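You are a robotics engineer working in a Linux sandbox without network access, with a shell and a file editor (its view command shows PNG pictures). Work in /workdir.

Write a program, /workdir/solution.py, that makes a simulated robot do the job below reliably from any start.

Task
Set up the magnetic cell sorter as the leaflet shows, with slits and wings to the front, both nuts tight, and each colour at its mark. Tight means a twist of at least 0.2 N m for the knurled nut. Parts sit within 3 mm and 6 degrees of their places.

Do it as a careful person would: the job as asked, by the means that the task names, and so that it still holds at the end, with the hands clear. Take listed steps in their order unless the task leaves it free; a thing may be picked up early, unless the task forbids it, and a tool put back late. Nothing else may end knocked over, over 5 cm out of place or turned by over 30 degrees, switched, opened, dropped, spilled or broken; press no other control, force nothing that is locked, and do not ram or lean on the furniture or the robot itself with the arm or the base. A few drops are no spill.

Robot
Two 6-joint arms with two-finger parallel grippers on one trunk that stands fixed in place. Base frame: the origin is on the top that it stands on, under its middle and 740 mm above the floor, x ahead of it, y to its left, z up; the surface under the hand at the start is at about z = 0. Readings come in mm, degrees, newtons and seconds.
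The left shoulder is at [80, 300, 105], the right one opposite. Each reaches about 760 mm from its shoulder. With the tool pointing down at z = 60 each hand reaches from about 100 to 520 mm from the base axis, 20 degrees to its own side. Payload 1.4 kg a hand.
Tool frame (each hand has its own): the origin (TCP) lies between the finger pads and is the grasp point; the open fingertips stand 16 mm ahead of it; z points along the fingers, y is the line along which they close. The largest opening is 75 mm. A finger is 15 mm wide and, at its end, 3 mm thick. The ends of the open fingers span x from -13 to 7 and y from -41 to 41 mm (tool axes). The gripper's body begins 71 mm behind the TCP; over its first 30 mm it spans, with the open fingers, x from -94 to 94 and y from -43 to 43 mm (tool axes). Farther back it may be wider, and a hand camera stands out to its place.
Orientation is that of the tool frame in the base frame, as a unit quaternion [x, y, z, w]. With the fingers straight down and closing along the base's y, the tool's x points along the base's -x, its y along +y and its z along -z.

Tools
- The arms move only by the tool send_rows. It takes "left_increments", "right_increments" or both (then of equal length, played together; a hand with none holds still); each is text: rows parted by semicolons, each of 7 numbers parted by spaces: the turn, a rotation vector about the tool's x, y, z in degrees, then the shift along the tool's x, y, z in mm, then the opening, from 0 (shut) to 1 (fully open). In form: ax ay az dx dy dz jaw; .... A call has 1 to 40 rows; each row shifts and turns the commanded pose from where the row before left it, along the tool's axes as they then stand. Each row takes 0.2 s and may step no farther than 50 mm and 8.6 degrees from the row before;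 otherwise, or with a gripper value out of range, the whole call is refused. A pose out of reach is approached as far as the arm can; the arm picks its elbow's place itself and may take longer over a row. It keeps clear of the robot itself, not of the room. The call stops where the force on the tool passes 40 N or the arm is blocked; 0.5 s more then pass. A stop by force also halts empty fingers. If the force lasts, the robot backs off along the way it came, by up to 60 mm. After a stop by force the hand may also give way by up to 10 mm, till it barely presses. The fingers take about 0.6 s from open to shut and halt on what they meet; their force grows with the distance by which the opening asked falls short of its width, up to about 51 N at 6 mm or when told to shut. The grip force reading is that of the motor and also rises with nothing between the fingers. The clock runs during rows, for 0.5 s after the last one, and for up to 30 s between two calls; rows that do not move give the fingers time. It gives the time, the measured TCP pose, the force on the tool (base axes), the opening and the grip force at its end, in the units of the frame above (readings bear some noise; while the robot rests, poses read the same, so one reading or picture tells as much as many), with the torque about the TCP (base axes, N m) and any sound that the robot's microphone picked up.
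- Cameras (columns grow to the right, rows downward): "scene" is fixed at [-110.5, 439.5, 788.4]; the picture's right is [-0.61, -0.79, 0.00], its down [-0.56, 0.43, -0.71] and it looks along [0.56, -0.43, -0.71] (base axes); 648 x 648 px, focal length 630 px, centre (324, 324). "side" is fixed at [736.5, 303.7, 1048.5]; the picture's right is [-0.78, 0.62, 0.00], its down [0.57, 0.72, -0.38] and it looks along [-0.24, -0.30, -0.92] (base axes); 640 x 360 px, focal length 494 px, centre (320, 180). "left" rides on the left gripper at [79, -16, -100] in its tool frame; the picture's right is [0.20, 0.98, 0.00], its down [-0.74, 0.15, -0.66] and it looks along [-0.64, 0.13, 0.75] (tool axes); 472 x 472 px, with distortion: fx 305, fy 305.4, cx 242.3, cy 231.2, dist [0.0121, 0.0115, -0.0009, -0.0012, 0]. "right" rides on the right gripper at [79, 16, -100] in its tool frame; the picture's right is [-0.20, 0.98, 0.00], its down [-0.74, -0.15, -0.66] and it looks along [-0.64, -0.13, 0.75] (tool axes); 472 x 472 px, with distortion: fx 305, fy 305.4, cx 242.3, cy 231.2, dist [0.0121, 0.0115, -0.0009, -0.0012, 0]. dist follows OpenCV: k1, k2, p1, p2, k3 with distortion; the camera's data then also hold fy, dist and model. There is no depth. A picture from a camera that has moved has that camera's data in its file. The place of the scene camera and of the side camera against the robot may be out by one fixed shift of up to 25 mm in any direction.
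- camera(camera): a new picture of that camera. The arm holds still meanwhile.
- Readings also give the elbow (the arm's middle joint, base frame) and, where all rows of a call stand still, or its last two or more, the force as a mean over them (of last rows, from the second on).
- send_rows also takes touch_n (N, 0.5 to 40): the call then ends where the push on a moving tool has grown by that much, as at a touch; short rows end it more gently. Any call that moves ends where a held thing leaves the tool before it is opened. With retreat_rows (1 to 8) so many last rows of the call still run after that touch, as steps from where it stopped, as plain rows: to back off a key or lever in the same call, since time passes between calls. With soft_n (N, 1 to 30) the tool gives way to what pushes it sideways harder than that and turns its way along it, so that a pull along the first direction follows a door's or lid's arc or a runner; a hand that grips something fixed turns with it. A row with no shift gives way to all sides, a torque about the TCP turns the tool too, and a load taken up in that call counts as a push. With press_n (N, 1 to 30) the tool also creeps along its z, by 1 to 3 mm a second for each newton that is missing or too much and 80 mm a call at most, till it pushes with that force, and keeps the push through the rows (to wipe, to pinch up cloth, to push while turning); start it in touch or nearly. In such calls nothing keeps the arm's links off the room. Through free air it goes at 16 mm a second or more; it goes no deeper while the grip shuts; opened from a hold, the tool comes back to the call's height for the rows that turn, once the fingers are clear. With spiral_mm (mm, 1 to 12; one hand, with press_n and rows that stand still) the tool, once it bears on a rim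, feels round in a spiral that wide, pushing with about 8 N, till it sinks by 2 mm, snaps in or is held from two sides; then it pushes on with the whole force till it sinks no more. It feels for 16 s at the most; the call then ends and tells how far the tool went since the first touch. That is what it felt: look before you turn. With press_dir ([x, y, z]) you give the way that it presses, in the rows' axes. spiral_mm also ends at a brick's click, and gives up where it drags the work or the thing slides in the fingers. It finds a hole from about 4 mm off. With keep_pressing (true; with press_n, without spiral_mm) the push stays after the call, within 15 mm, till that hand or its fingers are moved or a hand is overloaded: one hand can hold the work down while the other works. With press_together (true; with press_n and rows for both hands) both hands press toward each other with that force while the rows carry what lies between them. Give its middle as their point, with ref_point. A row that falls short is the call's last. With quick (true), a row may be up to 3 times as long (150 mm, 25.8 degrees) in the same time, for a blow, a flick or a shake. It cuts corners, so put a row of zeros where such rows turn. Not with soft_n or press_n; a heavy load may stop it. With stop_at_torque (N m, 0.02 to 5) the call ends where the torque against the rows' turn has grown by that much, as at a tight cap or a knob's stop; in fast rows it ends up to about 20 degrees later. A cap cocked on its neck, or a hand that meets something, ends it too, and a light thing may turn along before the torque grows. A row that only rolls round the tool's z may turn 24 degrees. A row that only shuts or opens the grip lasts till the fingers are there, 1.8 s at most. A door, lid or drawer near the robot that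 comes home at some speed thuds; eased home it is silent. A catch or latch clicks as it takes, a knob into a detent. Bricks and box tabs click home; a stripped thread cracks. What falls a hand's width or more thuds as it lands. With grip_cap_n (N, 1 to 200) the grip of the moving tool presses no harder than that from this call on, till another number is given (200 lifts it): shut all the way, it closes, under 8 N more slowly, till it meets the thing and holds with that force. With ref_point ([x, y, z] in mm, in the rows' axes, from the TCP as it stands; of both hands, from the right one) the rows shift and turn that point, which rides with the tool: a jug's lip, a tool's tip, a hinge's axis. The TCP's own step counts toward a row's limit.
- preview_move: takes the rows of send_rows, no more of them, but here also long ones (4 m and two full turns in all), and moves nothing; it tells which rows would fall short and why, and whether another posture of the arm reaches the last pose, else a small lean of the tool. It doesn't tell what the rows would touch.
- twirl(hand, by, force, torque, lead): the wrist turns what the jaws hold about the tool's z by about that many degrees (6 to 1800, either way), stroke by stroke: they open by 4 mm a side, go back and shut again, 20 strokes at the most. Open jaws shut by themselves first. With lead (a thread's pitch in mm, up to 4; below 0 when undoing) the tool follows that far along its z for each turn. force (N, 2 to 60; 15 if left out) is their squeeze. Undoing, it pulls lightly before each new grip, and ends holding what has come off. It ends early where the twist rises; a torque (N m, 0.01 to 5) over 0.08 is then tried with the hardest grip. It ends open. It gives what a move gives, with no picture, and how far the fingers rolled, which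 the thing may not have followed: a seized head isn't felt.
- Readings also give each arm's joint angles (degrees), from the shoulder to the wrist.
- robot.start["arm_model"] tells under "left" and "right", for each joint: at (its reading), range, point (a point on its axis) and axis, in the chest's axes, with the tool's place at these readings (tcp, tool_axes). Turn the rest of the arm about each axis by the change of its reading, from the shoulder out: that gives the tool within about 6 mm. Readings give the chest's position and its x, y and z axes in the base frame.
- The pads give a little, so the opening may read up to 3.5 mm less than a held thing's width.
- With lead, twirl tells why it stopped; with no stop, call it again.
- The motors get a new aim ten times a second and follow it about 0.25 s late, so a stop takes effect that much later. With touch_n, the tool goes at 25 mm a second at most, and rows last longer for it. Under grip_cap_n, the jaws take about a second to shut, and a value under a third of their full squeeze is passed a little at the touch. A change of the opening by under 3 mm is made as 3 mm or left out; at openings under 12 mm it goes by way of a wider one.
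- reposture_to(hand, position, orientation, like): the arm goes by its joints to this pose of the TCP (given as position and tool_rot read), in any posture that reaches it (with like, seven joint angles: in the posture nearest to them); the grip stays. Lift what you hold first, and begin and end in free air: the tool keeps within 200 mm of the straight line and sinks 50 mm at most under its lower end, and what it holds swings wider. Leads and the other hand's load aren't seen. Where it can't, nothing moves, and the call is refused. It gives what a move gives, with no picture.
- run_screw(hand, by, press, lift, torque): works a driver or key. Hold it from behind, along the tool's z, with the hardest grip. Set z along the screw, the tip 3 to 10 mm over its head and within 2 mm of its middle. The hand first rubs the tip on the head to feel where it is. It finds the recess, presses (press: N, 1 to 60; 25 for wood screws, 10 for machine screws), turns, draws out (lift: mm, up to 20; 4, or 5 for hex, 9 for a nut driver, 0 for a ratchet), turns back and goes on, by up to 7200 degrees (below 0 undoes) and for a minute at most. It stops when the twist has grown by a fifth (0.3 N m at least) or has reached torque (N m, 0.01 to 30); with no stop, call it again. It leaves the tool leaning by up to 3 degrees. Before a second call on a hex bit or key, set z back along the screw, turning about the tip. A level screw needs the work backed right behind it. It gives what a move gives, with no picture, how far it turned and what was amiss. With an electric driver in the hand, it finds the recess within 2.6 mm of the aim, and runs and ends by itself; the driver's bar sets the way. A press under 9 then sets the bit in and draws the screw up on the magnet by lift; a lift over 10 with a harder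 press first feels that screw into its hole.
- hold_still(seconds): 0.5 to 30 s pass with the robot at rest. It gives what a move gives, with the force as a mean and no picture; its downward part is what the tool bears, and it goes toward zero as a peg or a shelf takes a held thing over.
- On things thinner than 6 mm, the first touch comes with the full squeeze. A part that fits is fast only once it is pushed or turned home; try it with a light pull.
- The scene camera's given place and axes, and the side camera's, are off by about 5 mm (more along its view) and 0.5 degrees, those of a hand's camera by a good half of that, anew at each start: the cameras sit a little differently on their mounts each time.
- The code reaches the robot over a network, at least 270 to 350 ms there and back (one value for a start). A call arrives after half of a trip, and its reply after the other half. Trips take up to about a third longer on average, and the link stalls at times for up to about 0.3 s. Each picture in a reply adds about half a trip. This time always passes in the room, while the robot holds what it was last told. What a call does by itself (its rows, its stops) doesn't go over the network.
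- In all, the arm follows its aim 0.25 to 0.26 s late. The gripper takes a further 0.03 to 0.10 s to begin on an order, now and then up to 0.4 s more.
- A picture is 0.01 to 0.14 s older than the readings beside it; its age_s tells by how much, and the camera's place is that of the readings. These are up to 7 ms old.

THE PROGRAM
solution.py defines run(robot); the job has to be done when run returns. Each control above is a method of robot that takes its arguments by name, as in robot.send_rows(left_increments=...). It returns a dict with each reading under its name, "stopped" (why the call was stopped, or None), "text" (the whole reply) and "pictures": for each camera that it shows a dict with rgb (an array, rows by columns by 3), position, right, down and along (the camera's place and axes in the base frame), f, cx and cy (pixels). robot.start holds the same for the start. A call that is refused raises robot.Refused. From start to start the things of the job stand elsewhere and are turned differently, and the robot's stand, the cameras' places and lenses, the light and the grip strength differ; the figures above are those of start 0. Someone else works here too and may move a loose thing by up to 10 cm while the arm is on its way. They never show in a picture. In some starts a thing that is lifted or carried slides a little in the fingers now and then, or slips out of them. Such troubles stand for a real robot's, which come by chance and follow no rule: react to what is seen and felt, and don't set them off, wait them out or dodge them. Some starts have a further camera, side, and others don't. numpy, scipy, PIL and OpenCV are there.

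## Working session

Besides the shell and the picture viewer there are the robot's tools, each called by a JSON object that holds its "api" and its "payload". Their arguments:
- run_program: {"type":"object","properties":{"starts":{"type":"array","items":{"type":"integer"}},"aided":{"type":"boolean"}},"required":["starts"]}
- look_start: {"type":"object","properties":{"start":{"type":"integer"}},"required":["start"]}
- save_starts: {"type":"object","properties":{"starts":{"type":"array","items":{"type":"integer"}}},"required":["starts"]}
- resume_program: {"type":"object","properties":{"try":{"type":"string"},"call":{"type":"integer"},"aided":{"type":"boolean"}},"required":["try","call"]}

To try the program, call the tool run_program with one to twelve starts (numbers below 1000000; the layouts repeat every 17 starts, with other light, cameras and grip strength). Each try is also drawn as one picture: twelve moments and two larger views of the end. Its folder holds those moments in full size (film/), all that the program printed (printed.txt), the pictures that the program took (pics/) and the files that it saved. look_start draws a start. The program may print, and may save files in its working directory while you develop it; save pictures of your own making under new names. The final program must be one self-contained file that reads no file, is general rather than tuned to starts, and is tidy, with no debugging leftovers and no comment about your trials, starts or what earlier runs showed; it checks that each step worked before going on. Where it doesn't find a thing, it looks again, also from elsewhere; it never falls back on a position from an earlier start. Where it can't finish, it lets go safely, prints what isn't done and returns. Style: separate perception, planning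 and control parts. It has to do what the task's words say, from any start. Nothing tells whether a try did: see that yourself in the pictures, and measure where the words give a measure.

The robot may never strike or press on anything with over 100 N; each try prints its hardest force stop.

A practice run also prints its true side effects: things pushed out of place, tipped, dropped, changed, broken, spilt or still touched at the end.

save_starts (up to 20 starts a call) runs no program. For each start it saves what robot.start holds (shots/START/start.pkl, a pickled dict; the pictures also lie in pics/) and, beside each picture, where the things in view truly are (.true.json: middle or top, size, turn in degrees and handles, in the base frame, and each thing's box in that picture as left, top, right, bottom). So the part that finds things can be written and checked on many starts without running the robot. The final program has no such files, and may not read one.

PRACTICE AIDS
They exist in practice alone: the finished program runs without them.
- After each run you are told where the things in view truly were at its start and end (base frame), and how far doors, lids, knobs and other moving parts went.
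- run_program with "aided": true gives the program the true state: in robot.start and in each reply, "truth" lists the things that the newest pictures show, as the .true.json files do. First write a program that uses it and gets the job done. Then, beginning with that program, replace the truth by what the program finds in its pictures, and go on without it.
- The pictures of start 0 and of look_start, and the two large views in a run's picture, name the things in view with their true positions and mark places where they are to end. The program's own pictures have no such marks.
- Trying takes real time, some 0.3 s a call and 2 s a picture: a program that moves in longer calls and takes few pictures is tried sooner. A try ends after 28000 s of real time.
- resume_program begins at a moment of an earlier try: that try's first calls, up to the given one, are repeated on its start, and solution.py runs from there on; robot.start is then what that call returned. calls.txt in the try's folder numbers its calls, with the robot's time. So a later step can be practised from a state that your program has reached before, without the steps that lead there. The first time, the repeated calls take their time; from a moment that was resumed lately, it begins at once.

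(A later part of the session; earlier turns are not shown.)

```bash
cd /workdir && cat src/o_handle.py
```

```text
# ------------------------------------------------------- control: handling parts

class Handler:
    """Picks parts up, lays them down, lowers them into their seats, and slides things along the table."""

    IN_HAND, SLID = (0.9, 0.3, 0.9, 0.4, 1.5, 0.4), (1.0, 0.2, 1.0, 0.3, 4.0, 0.3)
    OFFSETS = (0.0, 0.0, 1.5, -1.5, 1.3j, -1.3j)
    NO_FORCE, FINGERTIP = (np.zeros(3), np.zeros(3)), np.array([0.0, 0.0, 15.0])

    def __init__(self, scout):
        self.scout, self.mover, self.drive, self.world = scout, scout.mover, scout.drive, scout.world
        self.touched = self.attempt = None

    def blame(self):
        """Keep in mind that the last pose at which a hand went to work has not served."""
        if self.attempt is not None:
            arm, tool = self.attempt
            arm.mishaps, self.attempt = np.concatenate([arm.mishaps, tool[None]]), None

    def expect(self, hand, thing):
        """Look at a thing that the hand is about to touch."""
        self.touched = thing
        thing.loosen(SEATED if thing.parent else resting(0.5, 0.3))
        witness = thing.lineage()[0] if thing.kind == "column" else thing
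        if self.scout.look(hand).verdict.get(witness) is False:
            raise Missed(witness)

    def shut(self, hand, width, force):
        """Shut the fingers on something of this width."""
        for _ in range(3):
            found = self.drive.jaws(hand, 0.0, force)
            if found < width + 1.0:
                break
        if not -4.5 < found - width < 3.0:
            raise Trouble(f"the fingers met {found:.0f} mm in place of {width:.0f} mm")

    def grasp(self, hand, thing, grip, width, force, then=(), start=backed, spare=SPARE):
        """Look at a thing from close by, and grip it; `then` are the tool poses that will follow."""
        self.drive.opening[hand] = width + spare
        tool = thing.pose() @ grip
        self.attempt = self.world.arms[hand], tool
        self.mover.approach(hand, [start(tool, Planner.HOVER), tool, *then])
        self.expect(hand, thing)
        tool = thing.pose() @ grip
        self.mover.line(hand, [start(tool, 15.0), tool])
        for _ in range(2):
            self.drive.settle(hand, tool, tries=3)
            if np.linalg.norm(self.drive.miss(hand, tool)[:3]) < 5.0:
                return self.shut(hand, width, force)
        raise Trouble("the hand has met something on its way to the grip")

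    def pick(self, hand, thing, grip):
        """Grip a part and lift it free; the fingers have set it straight between them."""
        arm, handling, lift = self.world.arms[hand], HANDLING[thing.kind], lift_for(thing)
        self.grasp(hand, thing, grip, handling.width, handling.force, [shifted(thing.pose() @ grip, lift * UP)])
        thing.origin = thing.parent, thing.local
        thing.hand_to(arm)
        L, point = thing.local, apply(inv(thing.local), (0.0, 0.0, 5.0))
        point *= (0, 0, 1) if thing.small else (1, 0, 1)
        axis = L[:3, 2] if thing.small else L[:3, 1]
        R = from_rotvec(np.degrees(np.cross(axis, unit(axis * ((1, 0, 1) if thing.small else (0, 1, 0)))))) @ L[:3, :3]
        if thing.kind == "column":
            R = R @ axis_rot(2, np.angle(planar(R[1]), deg=True) % COLUMN_FACET - COLUMN_FACET / 2)
        thing.put(arm, pose(R, apply(L, point) * (1, 0, 1) - R @ point), self.IN_HAND)
        thing.seated, arm.load = False, handling.mass
        self.drive.force[hand] = 9.81 * handling.mass * UP, apply(thing.local, thing.shape.ball()[0])
        self.drive.relax(hand)
        self.mover.line(hand, [shifted(arm.pose(), lift * UP)])

    def remeasure(self, hand, thing, views):
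        """Allow that a held part has slid, most likely down or round the grip; where no view shows it so, it has not."""
        belief, back, up = self.world.belief, adjoint(inv(thing.local)), self.world.arms[hand].pose()[2, :3]
        slid, before = np.diag(np.square(self.SLID)), belief.P.copy()
        slid[:3, :3] += np.outer(3.0 * up, 3.0 * up)
        belief.widen(thing.block, back @ slid @ back.T)
        with self.world.meanwhile():
            seen = [self.world.observe(view, [thing])[thing] for view in views]
        if not any(seen):
            belief.P = before

    def inspect(self, hand, thing, support=None):
        """Measure how a part lies in the fingers, and where its support is."""
        view = self.scout.look(hand)
        if not view.verdict.get(thing):
            self.remeasure(hand, thing, [view])
        for link in support.lineage()[:1] if support else ():
            if view.verdict.get(link) is False:
                raise Missed(link)
        return view

    def second_opinion(self, hand, thing, view):
        """Have the other hand's camera look from the side at the held part and what lies under it."""
        foot = thing.pose()[:3, 3]
        sides = list(self.scout.round_about(foot, 200.0, 1, thing.shape.ball()[1], [unit(foot - view.T[:3, 3])]))
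        self.remeasure(hand, thing, sides + [view])
        if sides:
            self.mover.rest(other_than(hand))

    def unload(self, hand):
        self.drive.force[hand], self.world.arms[hand].load = self.NO_FORCE, 0.0
        self.drive.relax(hand)

    def release(self, hand, thing, support, local, sigma):
        """Let go of a part that rests at a pose on a support, back off and look at it."""
        self.unload(hand)
        thing.put(support, local, sigma)
        self.drive.jaws(hand, HANDLING[thing.kind].width + 10.0)
        self.mover.check(hand, self.mover.withdraw(hand, [thing]))
        return self.scout.look(hand)

    def lay(self, hand, thing, place):
        """Set the held part down on the table."""
        def tool(z):
            return shifted(place, z * UP) @ inv(thing.local)

        self.mover.approach(hand, [tool(Planner.LIFT), tool(0.0)])
        self.inspect(hand, thing)
        self.mover.line(hand, [tool(5.0)])
        self.drive.settle(hand, tool(5.0), thing.local[:3, 3], across=3.0, tries=3)
        self.mover.line(hand, [tool(-2.0)], Driver.CREEP)
        rest = shifted(place, (thing.pose() - place)[:3, 3] * (1, 1, 0))
        view = self.release(hand, thing, None, rest, resting(2.5, 2.0) if place[2, 2] > ERECT else (3, 3, 0.5, 2, 2, 5))
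        if not self.scout.confirm(thing, view):
            raise Missed(thing)

    def lower(self, hand, thing, place, depth):
        """Aim the held part just over the mouth of its place and lower it; gives whether it has come to rest there."""
        handling, above, corners = HANDLING[thing.kind], depth + 3.5, thing.shape.corners
        for z in (above, *np.arange(above - 9.0, 2.0, -10.0), -handling.push):
            tool = shifted(place, z * UP) @ inv(thing.local)
            self.mover.line(hand, [tool], Driver.SLOW if z == above else 3.0 if z > above - 12.0 else 6.0)
            if z == above:
                self.drive.settle(hand, tool, thing.local[:3, 3], handling.across, 1.2, handling.turn, 8)
            height = (apply(thing.pose(), corners) - apply(place, corners))[:, 2].max()
            if z < above and height > max(z, 0.3) + 3.5:
                return False
        return height > -4.2

    def aims(self, hand, thing, support, seat, rise):
        """Poses at which to try the held part, each after a fresh look from above the seat."""
        arm = self.world.arms[hand]
        for attempt, offset in enumerate(self.OFFSETS):
            hover = shifted(support.pose() @ seat, rise * UP) @ inv(thing.local)
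            if attempt == 0:
                self.attempt = arm, shifted(hover, -rise * UP)
                higher = self.drive.reachable(hand, [shifted(hover, z * UP) for z in (25.0, 12.0) if arm.load > 0.1], 2.0)[:1]
                self.mover.approach(hand, [*higher, hover, shifted(hover, -rise * UP)])
                if higher:      # a heavy part hangs lower and more aslant on the way than at rest
                    self.drive.settle(hand, higher[0], across=4.0, height=4.0, turn=2.0, tries=2)
                    self.mover.line(hand, [hover])
            else:
                self.mover.line(hand, [shifted(arm.pose(), (hover - arm.pose())[2, 3] * UP), hover])
                thing.loosen(0.5 * np.array(self.IN_HAND))
            self.drive.settle(hand, hover, across=3.0, height=3.0, tries=2)
            view = self.inspect(hand, thing, support)
            if attempt == 1:
                self.second_opinion(hand, thing, view)
            ahead = planar(np.cross(UP, hover[:3, 1]))
            yield shifted(support.pose() @ seat, spatial(offset * ahead))

    def insert(self, hand, thing, support, seat, turn, depth):
        """Put the held part, turned by one of its symmetries, into a seat; gives a view of it there, or None."""
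        for place in self.aims(hand, thing, support, seat @ turn, depth + 12.0):
            if self.lower(hand, thing, place, depth):
                return self.release(hand, thing, support, seat, SEATED)
        self.mover.line(hand, [shifted(self.world.arms[hand].pose(), (depth + 12.0) * UP)])
        return None

    def put_down(self, hand, thing, support, local):
        """Put the held part on the table or into a holder."""
        if support is None:
            return self.lay(hand, thing, local)
        depth = apply(inv(local), support.shape.corners)[:, 2].max()
        if self.insert(hand, thing, support, local, np.eye(4), depth) is None:
            raise Trouble(f"the {thing.name} does not go into its holder")

    def drag(self, hand, tools):
        """Take the hand, and what it has hold of, along the table, making up for how far it trails."""
        self.mover.line(hand, tools[1:], 10.0)
        for _ in range(3):
            rest = self.drive.miss(hand, tools[-1])[:3] * (1, 1, 0)
            if np.linalg.norm(rest) > 6.0:
                aim = self.drive.aim[hand]
                self.mover.check(hand, self.drive.send(hand, [shifted(aim, s * rest) for s in (0.25, 0.5, 0.75, 1.0)]))

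    def tow(self, tow):
        """Pull the stand along by a post."""
        hand, stand, arm = tow.hand, self.world.stand, self.world.arms[tow.hand]
        grips = inv(tow.track[0]) @ tow.tools
        self.grasp(hand, stand, grips[0], 14.0, 200.0, tow.tools, lambda T, distance: T @ pose(p=(0, 0, -distance)), 26.0)
        track = stand.pose() @ inv(tow.track[0]) @ tow.track
        try:
            self.drag(hand, stand.pose() @ grips)
        finally:
            self.unload(hand)
            posts = carry(track, spatial(np.array([tow.post])))[:, 0]
            k = np.linalg.norm((posts - arm.pose()[:3, 3])[:, :2], axis=1).argmin()
            stand.put(None, shifted(track[k], (arm.pose()[:3, 3] - posts[k]) * (1, 1, 0)), resting(12.0, 7.0))
        self.drive.jaws(hand, 45.0)
        self.mover.line(hand, [arm.pose() @ pose(p=(0, 0, -Planner.HOVER))])

    def lay_fingers_on(self, hand, thing, pull):
        """Bring the shut fingers down over a part and press on it; gives the poses of the pull as it now must go."""
        drive, arm = self.drive, self.world.arms[hand]
        drive.opening[hand], self.attempt = 0.0, (arm, pull.tools[0])
        self.mover.approach(hand, [shifted(pull.tools[0], Raker.HOVER * UP), *pull.tools])
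        self.expect(hand, thing)
        moved = (thing.pose() - pull.track[0])[:3, 3] * (1, 1, 0)
        shares = [share for share in (1.0, 0.5) if drive.reachable(hand, [shifted(pull.tools[0], share * moved)])]
        tools = shifted(pull.tools, max(shares, default=0.0) * moved)
        self.mover.line(hand, [shifted(tools[0], 5.0 * UP)])
        drive.settle(hand, shifted(tools[0], 5.0 * UP), self.FINGERTIP, 2.0, 4.0, 3.0, 3)
        self.mover.line(hand, [shifted(tools[0], -5.0 * UP)], Driver.CREEP)
        push = 2.5 + 4.0 * HANDLING[thing.kind].mass
        drive.force[hand], arm.load = (-push * UP, self.FINGERTIP), -push / 9.81
        drive.relax(hand)
        drive.force[hand] = push * (0.5 * unit((tools[1] - tools[0])[:3, 3]) - UP), self.FINGERTIP
        return tools

    def scrape(self, hand, thing, pull):
        """Draw a part along under the shut fingers, step by step, for as long as it follows them."""
        tools, arm = self.lay_fingers_on(hand, thing, pull), self.world.arms[hand]
        ahead = 12.0 * unit((tools[1] - tools[0])[:3, 3]) - 8.0 * UP
        for tool, move in zip(tools[1:], pull.track[1:] @ inv(pull.track[:-1])):
            self.mover.line(hand, [tool], 7.0)
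            before = thing.pose()
            thing.put(None, move @ before, resting(4.0, 4.0))
            if self.scout.look(hand).verdict.get(thing) is False:
                thing.put(None, before, resting(8.0, 5.0))
                break
            if thing.shape.distance(apply(inv(thing.pose()), apply(arm.pose(), self.FINGERTIP) + ahead)) > 3.0:
                break
        self.unload(hand)

    def rake(self, thing, pull):
        """Draw a far part nearer along the table."""
        hand, handling = pull.hand, HANDLING[thing.kind]
        if pull.gripped:
            grips = inv(pull.track[0]) @ pull.tools
            self.grasp(hand, thing, grips[0], handling.width, handling.force, pull.tools)
            self.drag(hand, thing.pose() @ grips)
            self.unload(hand)
            self.drive.jaws(hand, handling.width + 14.0)
            thing.put(None, pull.track[-1], resting(12.0, 7.0))
        else:
            self.scrape(hand, thing, pull)
            thing.loosen(resting(3.0, 2.0))
        self.mover.line(hand, [shifted(self.world.arms[hand].pose(), 45.0 * UP)])


class Tightener:
    """Starts the nuts on their posts, runs them down stroke by stroke and tightens them."""

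    PITCH, HOME, TORQUE, LEAST_TORQUE = 1.25, POST_SHOULDER + BAR_TOP, 0.55, 0.36

    def __init__(self, handler):
        self.handler, self.scout, self.mover = handler, handler.scout, handler.mover
        self.drive, self.world = handler.drive, handler.world

    def swing(self, hand, place, grip, first, last, pace=Driver.FAST):
        headings = np.linspace(first, last, 2 + int(abs(last - first) / 11.0))[1:]
        self.mover.line(hand, turned_about(place, grip, headings), pace)

    def start(self, hand, nut, seat):
        """Set the held nut on its post and turn it, under a light push, till it has sunk onto the thread.

        Gives a view of it there, or None.
        """
        world, drive, arm = self.world, self.drive, self.world.arms[hand]
        top = apply(world.stand.pose(), seat[:3, 3])
        first, last = longest_stroke(arm, top, inv(nut.local), Room(world, [world.bar]))
        if first == last:
            return None
        turned = inv(world.stand.pose()) @ turned_about(top, inv(nut.local), first) @ nut.local
        for place in self.handler.aims(hand, nut, world.stand, turned, rise_for("nut")):
            grip, point, top = inv(nut.local), nut.local[:3, 3], place[:3, 3]
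            over = turned_about(top + (POST_TOP + 3.0 - NUT_START) * UP, grip, first)
            self.mover.line(hand, [over])
            drive.settle(hand, over, point, 0.5, 1.2, 1.0, 8)
            self.mover.line(hand, [turned_about(top - UP, grip, first)], 3.0)
            carrying, drive.force[hand] = drive.force[hand], (-2.0 * UP, point)
            for ends in ((first, last), (last, first), (first, last)):
                self.swing(hand, top - UP, grip, *ends, 30.0)
                if ends[1] == last and nut.pose()[2, 3] < top[2] + 2.1:
                    return self.handler.release(hand, nut, world.stand, seat, (0.2, 0.2, 1.0, 0.5, 0.5, 0.1))
            drive.force[hand] = carrying
        self.mover.line(hand, [shifted(arm.pose(), rise_for("nut") * UP)])
        return None

    def torque(self, hand):
        return self.drive.reply[hand + "_torque"][2]

    def wrench(self, hand, place, grip, first, last):
        """Turn in small steps till the twist is high enough; gives whether it has become so."""
        torques, heading = [0.0], first
        while heading > last + 3.0:
            heading = max(heading - (7.0 if torques[-1] > 0.18 else 16.0), last)
            self.mover.line(hand, [turned_about(place, grip, heading)], 20.0)
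            torques.append(self.torque(hand))
            if np.mean(torques[-2:]) > self.TORQUE or (len(torques) > 6 and min(torques[-6:]) > self.LEAST_TORQUE):
                return True
        return False

    def tighten(self, nut, seat):
        """Run a started nut down and tighten it."""
        world, drive, width = self.world, self.drive, HANDLING["nut"].width
        hand, grip, first, last = best_stroke(world, nut)
        point, heights, tight = inv(grip)[:3, 3], [], False
        per_turn = int(np.ceil(360.0 / max(first - last, 10.0)))
        drive.opening[hand] = width + 12.0
        stroke = turned_about(nut.pose()[:3, 3], grip, np.linspace(first, last, 5))
        self.mover.approach(hand, [shifted(stroke[0], rise_for("nut") * UP), *stroke])
        self.handler.expect(hand, nut)
        while not tight and len(heights) < 10 * per_turn:
            place = apply(world.stand.pose(), (*seat[:2, 3], max(nut.local[2, 3], self.HOME)))
            if heights:
                self.swing(hand, place, grip, last, first)
            else:
                self.mover.line(hand, [turned_about(place, grip, first)])
            drive.settle(hand, turned_about(place, grip, first), point, 1.0, 1.2, 2.0, 4)
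            heights.append(nut.local[2, 3])
            snug = heights[-1] < self.HOME + 0.5 or (len(heights) > per_turn and heights[-1 - per_turn] - heights[-1] < 0.35)
            self.handler.shut(hand, width, 200.0 if snug else 20.0)
            drive.force[hand] = -(1.5 if heights[-1] > NUT_START - 1.5 else 0.0) * UP, point
            if snug:
                tight = self.wrench(hand, place, grip, first, last)
            else:
                self.swing(hand, place - 0.4 * UP, grip, first, last)
            self.handler.unload(hand)
            drive.jaws(hand, width + 12.0)
            nut.loosen((0, 0, 0.6, 0, 0, 0))
            self.scout.look(hand)
        self.mover.check(hand, self.mover.withdraw(hand, [nut]))
        if not tight or nut.local[2, 3] > self.HOME + 2.5:
            raise Trouble("the nut does not run down")
```

```bash
cd /workdir && cat src/m_drive.py src/n_move.py
```

```text
# ------------------------------------------------------------------ control

class Trouble(Exception):
    """A step did not go as planned."""


class Missed(Trouble):
    """A thing is not where it was believed to be."""

    def __init__(self, thing):
        super().__init__(f"the {thing.name} is not where it was expected")
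        self.thing = thing


class Driver:
    """Moves the arms to true poses, against their friction, and keeps the world model in step."""

    BAND, BAND_BY_WEIGHT = np.array([0.25, 0.25, 0.5, 0.52, 0.48, 0.4]), np.array([0.0, 0.07, 0.0, 0.0, 0.0, 0.0])
    JERK = np.array([0.12, 0.17, 0.24, 0.18, 0.18, 0.18])
    STIFFNESS = np.radians([80.0, 80.0, 80.0, 5.0, 5.0, 5.0])
    SUBSETS = (np.arange(1, 64)[:, None] >> np.arange(6) & 1).astype(bool)
    FAST, SLOW, CREEP = 42.0, 12.0, 4.0
    STRETCHED = 45.0

    def __init__(self, robot, world):
        self.robot, self.world, self.reply = robot, world, robot.start
        self.aim = {hand: read_pose(robot.start, hand) for hand in HANDS}
        self.lost = {hand: False for hand in HANDS}
        self.opening = {hand: robot.start[hand + "_gripper_width"] for hand in HANDS}
        self.sag = {hand: np.zeros(6) for hand in HANDS}
        self.force = {hand: (np.zeros(3), np.zeros(3)) for hand in HANDS}

    def lead(self, hand, q):
        """How far the aim must lead the joints for the hand to exert its force at its point of the tool."""
        force, point = self.force[hand]
        at, along, T = self.world.arms[hand].kin.axes(q)
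        return np.clip(self.sag[hand], -2.5, 2.5) + np.cross(along, apply(T, point) - at) @ force / 1000.0 / self.STIFFNESS

    def band(self, hand, q):
        """How far friction holds each joint back from its aim."""
        return self.BAND + self.BAND_BY_WEIGHT * np.abs(self.world.arms[hand].kin.gravity(q))

    def joints(self, hand, T):
        """The true joint angles for a true pose of the tool."""
        arm = self.world.arms[hand]
        return arm.kin.inverse(inv(arm.foot) @ T)[0]

    def reachable(self, hand, poses, spare=0.0):
        """Those of the true poses that the arm reaches with this many degrees to spare."""
        kin = self.world.arms[hand].kin
        return [T for T in poses if kin.room(self.joints(hand, T) + kin.STRETCH) > spare]

    def note(self, reply, hand=None, path=()):
        self.reply = reply
        for name, arm in self.world.arms.items():
            q = arm.kin.inverse(read_pose(reply, name))[0]
            arm.moved(q, arm.side_after((list(path[:-2]) if name == hand else []) + [q]))
            arm.width = reply[name + "_gripper_width"]

    def picture(self, camera):
        """A view from a camera; that of a hand is taken again till the hand has come to rest."""
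        eye, calm = self.world.cameras[camera], 0
        for _ in range(4):
            before, view = eye.camera()[0], self.world.view(camera, self.robot.camera(camera=camera)["pictures"][camera])
            calm = calm + 1 if np.abs(untwist(inv(before) @ view.T) * (1, 1, 1, 3, 3, 3)).max() < 2.0 else 0
            if calm > (camera in HANDS and eye.q[2] < 36.0):
                break
        return view

    def rows(self, hand, aims):
        """The rows that take the commanded pose through these ones."""
        rows, before = [], self.aim[hand]
        for aim in aims:
            step = untwist(inv(before) @ aim)
            parts = int(max(np.linalg.norm(step[:3]) / 49.0, np.linalg.norm(step[3:]) / 8.5)) + 1
            for k in range(parts):
                to = blend(before, aim, 1.0 / (parts - k))
                step, before = untwist(inv(before) @ to), to
                rows.append(" ".join("%.3f" % v for v in (*step[3:], *step[:3], min(self.opening[hand] / 75.0, 1.0))))
        return rows

    def allows(self, hand, poses):
        """Whether the robot's guard against meeting itself lets the hand go on through these true poses."""
        arm = self.world.arms[hand]
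        rows = self.rows(hand, [arm.kin.forward(arm.reading_for(self.joints(hand, T))) for T in poses])
        return "would meet" not in self.robot.preview_move(**{hand + "_increments": ";".join(rows[:40])})["text"]

    def send(self, hand, aims, path=(), **options):
        """Send commanded poses as rows; gives None, or why the call ended early."""
        rows = self.rows(hand, aims)
        for first in range(0, len(rows), 40):
            reply = self.robot.send_rows(**{hand + "_increments": ";".join(rows[first:first + 40])}, **options)
            why = reply["stopped"] or ("out of reach" if "out of reach" in reply["text"] else None)
            if why:
                self.note(reply)
                self.aim[hand], self.lost[hand] = read_pose(reply, hand), True
                return why
        self.note(reply, hand, path)
        self.aim[hand] = aims[-1]
        return None

    def resync(self, hand):
        """Make the commanded pose known again, with the hand in free air."""
        T = read_pose(self.reply, hand)
        self.note(self.robot.reposture_to(hand=hand, position=T[:3, 3].tolist(), like=list(self.reply[hand + "_joint angles"]),
                                          orientation=Rot.from_matrix(T[:3, :3]).as_quat().tolist()))
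        self.aim[hand], self.lost[hand], self.sag[hand] = T, False, np.zeros(6)

    def follow(self, hand, corners, pace=FAST, **options):
        """Go through true joint angles, easing in and out; `pace` is the longest row in mm."""
        arm = self.world.arms[hand]
        corners = np.vstack([arm.true_joints(), corners])
        fine = np.vstack([np.linspace(a, b, 12, endpoint=False) for a, b in zip(corners, corners[1:])] + [corners[-1]])
        T = arm.kin.forward(fine)
        turns = np.degrees(np.linalg.norm(np.diff(T[:, :3, :3], axis=0), axis=(1, 2))) / np.sqrt(2)
        run = np.append(0, np.cumsum(np.maximum(np.linalg.norm(np.diff(T[:, :3, 3], axis=0), axis=1), 5.5 * turns) + 1e-6))
        count = int(run[-1] / pace + 2.4)
        speed = np.minimum(1.0, 0.3 + 0.35 * np.minimum(np.arange(count), np.arange(count)[::-1]))
        marks = run[-1] * np.cumsum(speed) / speed.sum()
        path = [arm.reading_for(q) for q in np.stack([np.interp(marks, run, column) for column in fine.T], 1)]
        aims, side, before = [], np.zeros(6), arm.q
        for q in path:
            side, before = np.clip(side + (q - before) / 0.2, -1, 1), q
            aims.append(q + self.band(hand, q) * side + self.lead(hand, q))
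        aims.insert(0, arm.q + 0.7 * self.band(hand, arm.q) * np.clip((path[0] - arm.q) / 0.2, -1, 1) + self.lead(hand, arm.q))
        if self.lost[hand]:     # at the edge of what the robot allows, it refuses short steps again
            aims = aims[min(3, len(aims) - 1):]
        aims += aims[-1:] * (4 if path[-1][2] < self.STRETCHED else 0)
        why = self.send(hand, arm.kin.forward(np.array(aims)), path, **options)
        self.short = path[-1] - arm.q
        return why

    def line(self, hand, poses, pace=SLOW, **options):
        """Go along straight lines through true poses of the tool."""
        poses = [self.world.arms[hand].pose()] + list(poses)
        steps = [blend(A, B, s) for A, B in zip(poses, poses[1:])
                 for s in np.linspace(0, 1, 2 + int(np.abs(untwist(inv(A) @ B) * (1, 1, 1, 4, 4, 4)).max() / 10))[1:]]
        return self.follow(hand, self.joints(hand, np.array(steps)), pace, **options)

    def learn_sag(self, hand):
        """After a move through free air, what is left of the way shows a steady pull on the joints."""
        if self.world.arms[hand].q[2] > self.STRETCHED:
            self.sag[hand] += 0.3 * np.clip(self.short, -1.0, 1.0) + self.short - np.clip(self.short, -0.8, 0.8)

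    def miss(self, hand, T, point=(0.0, 0.0, 0.0)):
        """The shift of a point of the tool and the turn, in base axes, that remain to reach a pose."""
        now = self.world.arms[hand].pose()
        return np.concatenate([apply(T, point) - apply(now, point), rotvec(T[:3, :3] @ now[:3, :3].T)])

    def settle(self, hand, T, point=(0.0, 0.0, 0.0), across=1.0, height=1.5, turn=1.2, tries=6):
        """Nudge as few joints as will do until a point of the tool is within these bounds of its place."""
        arm, scale = self.world.arms[hand], 1.0 / np.array([across, across, height, turn, turn, turn])
        urge = np.zeros(6)
        for attempt in range(tries + 1):
            miss = self.miss(hand, T, point) * scale
            if max(np.hypot(*miss[:2]), abs(miss[2]), np.linalg.norm(miss[3:])) < 1:
                return True
            if attempt == tries:
                return False
            at, along, now = arm.kin.axes(arm.true_joints())
            J = np.vstack([np.radians(np.cross(along, apply(now, point) - at)).T, along.T]) * scale[:, None]
            best = (np.inf, None)
            for chosen in self.SUBSETS:
                step = np.zeros(6)
                step[chosen] = np.linalg.solve(J[:, chosen].T @ J[:, chosen] + 0.05 * np.eye(chosen.sum()), J[:, chosen].T @ miss)
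                cost = ((miss - J @ step) ** 2).sum() + ((J * self.JERK)[:, chosen] ** 2).sum()
                best = min(best, (cost, step), key=lambda r: r[0])
            way, before = np.sign(best[1]), arm.q
            step = best[1] - arm.terms[3] * (way - arm.side) * np.abs(way)
            urge = np.where(urge * way > 0, urge, 0.0)
            aim = before + step + way * self.band(hand, before) + urge + self.lead(hand, before)
            if self.send(hand, [arm.kin.forward(aim)] * (3 if before[2] < self.STRETCHED else 1)):
                return False
            stuck = np.abs(arm.q - before) < 0.07
            if before[2] > self.STRETCHED:
                self.sag[hand] += 0.2 * np.clip(before + step + urge - arm.q, -2, 2) * ~stuck
            urge = np.where(stuck, 1.4 * urge + 0.16 * way, 0.0)

    def relax(self, hand):
        """Take the aim back to where the hand is, so that it presses on nothing."""
        arm = self.world.arms[hand]
        return self.send(hand, [arm.kin.forward(arm.q + self.lead(hand, arm.q))])

    def jaws(self, hand, opening, force=None):
        """Open or shut the fingers; gives their opening afterwards."""
        self.opening[hand] = opening
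        options = {} if force is None else {"grip_cap_n": force}
        self.send(hand, [self.aim[hand]], **options)
        return self.world.arms[hand].width


class Mover:
    """Takes the arms through free room, keeps them out of each other's way, and notices what goes amiss."""

    NEAR_BODY = 230.0

    def __init__(self, drive):
        self.drive, self.world, self.busy = drive, drive.world, None

    def cargo(self, hand):
        thing = self.world.held_by(hand)
        return None if thing is None else apply(thing.local, thing.shape.skin(12.0))

    def emptied(self, hand):
        """Whether the fingers have lost what they held."""
        thing = self.world.held_by(hand)
        return thing is not None and self.world.arms[hand].width < 0.5 * HANDLING[thing.kind].width

    def check(self, hand, stop=None):
        if stop:
            raise Trouble(stop)
        if self.emptied(hand):
            raise Trouble("the part has left the fingers")

    def line(self, hand, poses, pace=Driver.SLOW):
        self.busy = hand
        self.check(hand, self.drive.line(hand, poses, pace))

    def travel(self, hand, q):
        """Go to true joint angles if there is a way."""
        drive, arm = self.drive, self.world.arms[hand]
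        self.busy = hand
        if drive.lost[hand] or (np.abs(drive.sag[hand]).max() > 0.7 and self.world.held_by(hand) is None):
            drive.resync(hand)
        router = Router(Room(self.world), hand, max(arm.width, drive.opening[hand]), self.cargo(hand))
        way = router.find(arm.true_joints(), q)
        if way is not None:
            self.check(hand, drive.follow(hand, way))
            drive.learn_sag(hand)
        return way is not None

    def wait(self, hand, theirs, distance=100.0):
        """Have an arm wait at least this far from some postures of the other one, if it can."""
        arm = self.world.arms[hand]
        here = arm.true_joints()
        if np.abs(RESTS - here).max(1).min() < 4.0 and apart(self.world, other_than(hand), theirs, here) > distance:
            return True
        for q in waiting_postures(self.world, Room(self.world), hand, theirs, self.cargo(hand)):
            if np.abs(q - here).max() < 4.0 or self.travel(hand, q):
                return True
        return False

    def rest(self, hand):
        return self.wait(hand, self.world.arms[other_than(hand)].true_joints()[None], 0.0)

    def go(self, hand, q, then=()):
        """Go to true joint angles, with the other arm clear of these and of the tool poses that follow."""
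        arm = self.world.arms[hand]
        if arm.kin.room(q + arm.kin.STRETCH) < -1.0:
            raise Trouble("the place is out of reach")
        postures = np.array([*np.linspace(arm.true_joints(), q, 5), *(self.drive.joints(hand, T) for T in then)])
        if not self.wait(other_than(hand), postures):
            self.rest(hand)
            self.wait(other_than(hand), postures)
        if not self.travel(hand, q) and not (self.wait(other_than(hand), postures, 150.0) and self.travel(hand, q)):
            raise Trouble("there is no free way")

    def approach(self, hand, poses):
        """Go to the first of the tool poses that a piece of work needs."""
        self.go(hand, self.drive.joints(hand, poses[0]), poses[1:])
        if poses[1][0, 3] < self.NEAR_BODY and not self.drive.allows(hand, poses[1:]):
            raise Trouble("the robot's own body is in the way")

    def withdraw(self, hand, without=()):
        """Back the hand off in the direction with the most room."""
        arm, T = self.world.arms[hand], self.world.arms[hand].pose()
        ends = [backed(T, 55.0), shifted(T, 50.0 * UP), T @ pose(p=(0, 0, -55.0)), backed(T, 35.0), shifted(T, 30.0 * UP),
                T @ pose(p=(0, 0, -30.0))]
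        q = self.drive.joints(hand, np.array([[blend(T, end, s) for s in (0.3, 0.6, 1.0)] for end in ends]))
        gap = Room(self.world, without).clearance(hand, q, arm.width, self.cargo(hand))
        merit = np.minimum(gap, 3.0 * arm.kin.room(q + arm.kin.STRETCH)).sum(1) - (0, 1, 2, 8, 8, 9)
        return self.drive.line(hand, [ends[merit.argmax()]])


class Scout:
    """Takes pictures, from where they are needed, and finds things again that are not where they were."""

    def __init__(self, mover):
        self.mover, self.drive, self.world = mover, mover.drive, mover.world
        self.finder = Finder(self.world)
        self.fixed = [name for name in self.world.cameras if name not in HANDS]
        self.sweeps = {hand: SWEEP[SWEEP[:, 0] > arm.q[0] - 35.0] for hand, arm in self.world.arms.items()}

    def survey(self):
        """Raise both arms and sweep their cameras over the table."""
        world, drive = self.world, self.drive
        views, homes = [world.view(name, data) for name, data in drive.reply.get("pictures", {}).items()], {}
        for hand, arm in world.arms.items():
            homes[hand] = RESTS[np.abs(RESTS - (arm.q[0], -15, 80, 85, 90, 0)).sum(1).argmin()]
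            self.mover.check(hand, drive.follow(hand, [arm.true_joints() - (0, np.clip(arm.q[1] + 15.0, 0, 25), 0, 0, 0, 0), homes[hand]]))
            drive.resync(hand)
        views += [drive.picture(name) for name in self.fixed]
        for hand in HANDS:
            for q in self.sweeps[hand]:
                self.mover.check(hand, drive.follow(hand, [q]))
                drive.learn_sag(hand)
                views.append(drive.picture(hand))
            self.mover.check(hand, drive.follow(hand, [homes[hand]]))
        with world.meanwhile():
            self.finder.build(views)
        return views

    def look(self, camera):
        """Take a picture and check all things against it."""
        view = self.drive.picture(camera)
        self.world.recall(view)
        self.world.sight_fingers(view)
        view.verdict = self.world.observe(view, self.world.things)
        for thing, seen in view.verdict.items():
            if seen or (seen is False and (camera in HANDS or not thing.small)):
                thing.misses = 0 if seen else thing.misses + 1
        return view

    def round_about(self, point, distance, count, beside=15.0, used=()):
        """Views of a point from the cameras of the empty hands, each from a new direction."""
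        used = list(used)
        for _ in range(count):
            room = Room(self.world)
            options = [(vantage(self.world, room, hand, point, distance, used, beside), hand)
                       for hand in HANDS if self.world.held_by(hand) is None]
            options = [(*option, hand) for option, hand in options if option]
            if options:
                _, q, direction, hand = min(options, key=lambda option: option[0])
                used.append(direction)
                yield from self.look_from(hand, q)

    def look_from(self, hand, q):
        self.drive.opening[hand] = 75.0
        idle = other_than(hand)
        if self.world.held_by(idle) is None:
            self.mover.wait(idle, np.linspace(self.world.arms[hand].true_joints(), q, 5))
        if Room(self.world).clearance(hand, q, 75.0) > 10.0 and self.mover.travel(hand, q):
            yield self.look(hand)

    def tour(self, point):
        """Batches of views: round a point first, then of the whole table."""
        if point is not None:
            yield [self.look(name) for name in self.fixed] + list(self.round_about(point, 230.0, 2))
            yield list(self.round_about(point, 170.0, 3))
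        for hand in HANDS:
            if self.world.held_by(hand) is None:
                views = [view for q in self.sweeps[hand] for view in self.look_from(hand, q)]
                self.mover.rest(hand)
                yield views + [self.look(name) for name in self.fixed]
        spots = np.mgrid[120:760:160, -640:560:160, 20:21].reshape(3, -1).T.astype(float)
        spots = spots[self.world.inland(spots) > -60.0]
        for first in range(0, len(spots), 4):
            yield [view for spot in spots[first:first + 4] for view in self.round_about(spot, 260.0, 1)]

    def confirm(self, thing, view=None):
        """Whether a thing is where it is believed to be; where the views do not tell, it is taken to be."""
        votes = [] if view is None else [view.verdict.get(thing)]
        views = self.round_about(thing.middle(), 150.0 if thing.small else 220.0, 4, thing.shape.ball()[1])
        while votes.count(True) <= votes.count(False) < 3:
            view = next(views, None)
            if view is None:
                break
            votes.append(view.verdict.get(thing))
        return votes.count(True) >= votes.count(False)

    def locate(self, thing, near=None, guesses=()):
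        """Find a thing: where it is believed to be, at guessed (support, pose) pairs, round there, and else anywhere."""
        views, finder = [], self.finder
        for batch in self.tour(thing.middle() if thing.known else near):
            views += batch
            with self.world.meanwhile():
                for support in thing.lineage()[:-1]:
                    if finder.votes(support, views) < 0:
                        finder.seek(support, views)
                loose = thing.known and thing.small and thing.parent is None
                if (loose and finder.seek(thing, views)) or finder.recognise(thing, views, guesses) or (not loose and finder.seek(thing, views)):
                    thing.misses = 0
                    return True
        return False
```

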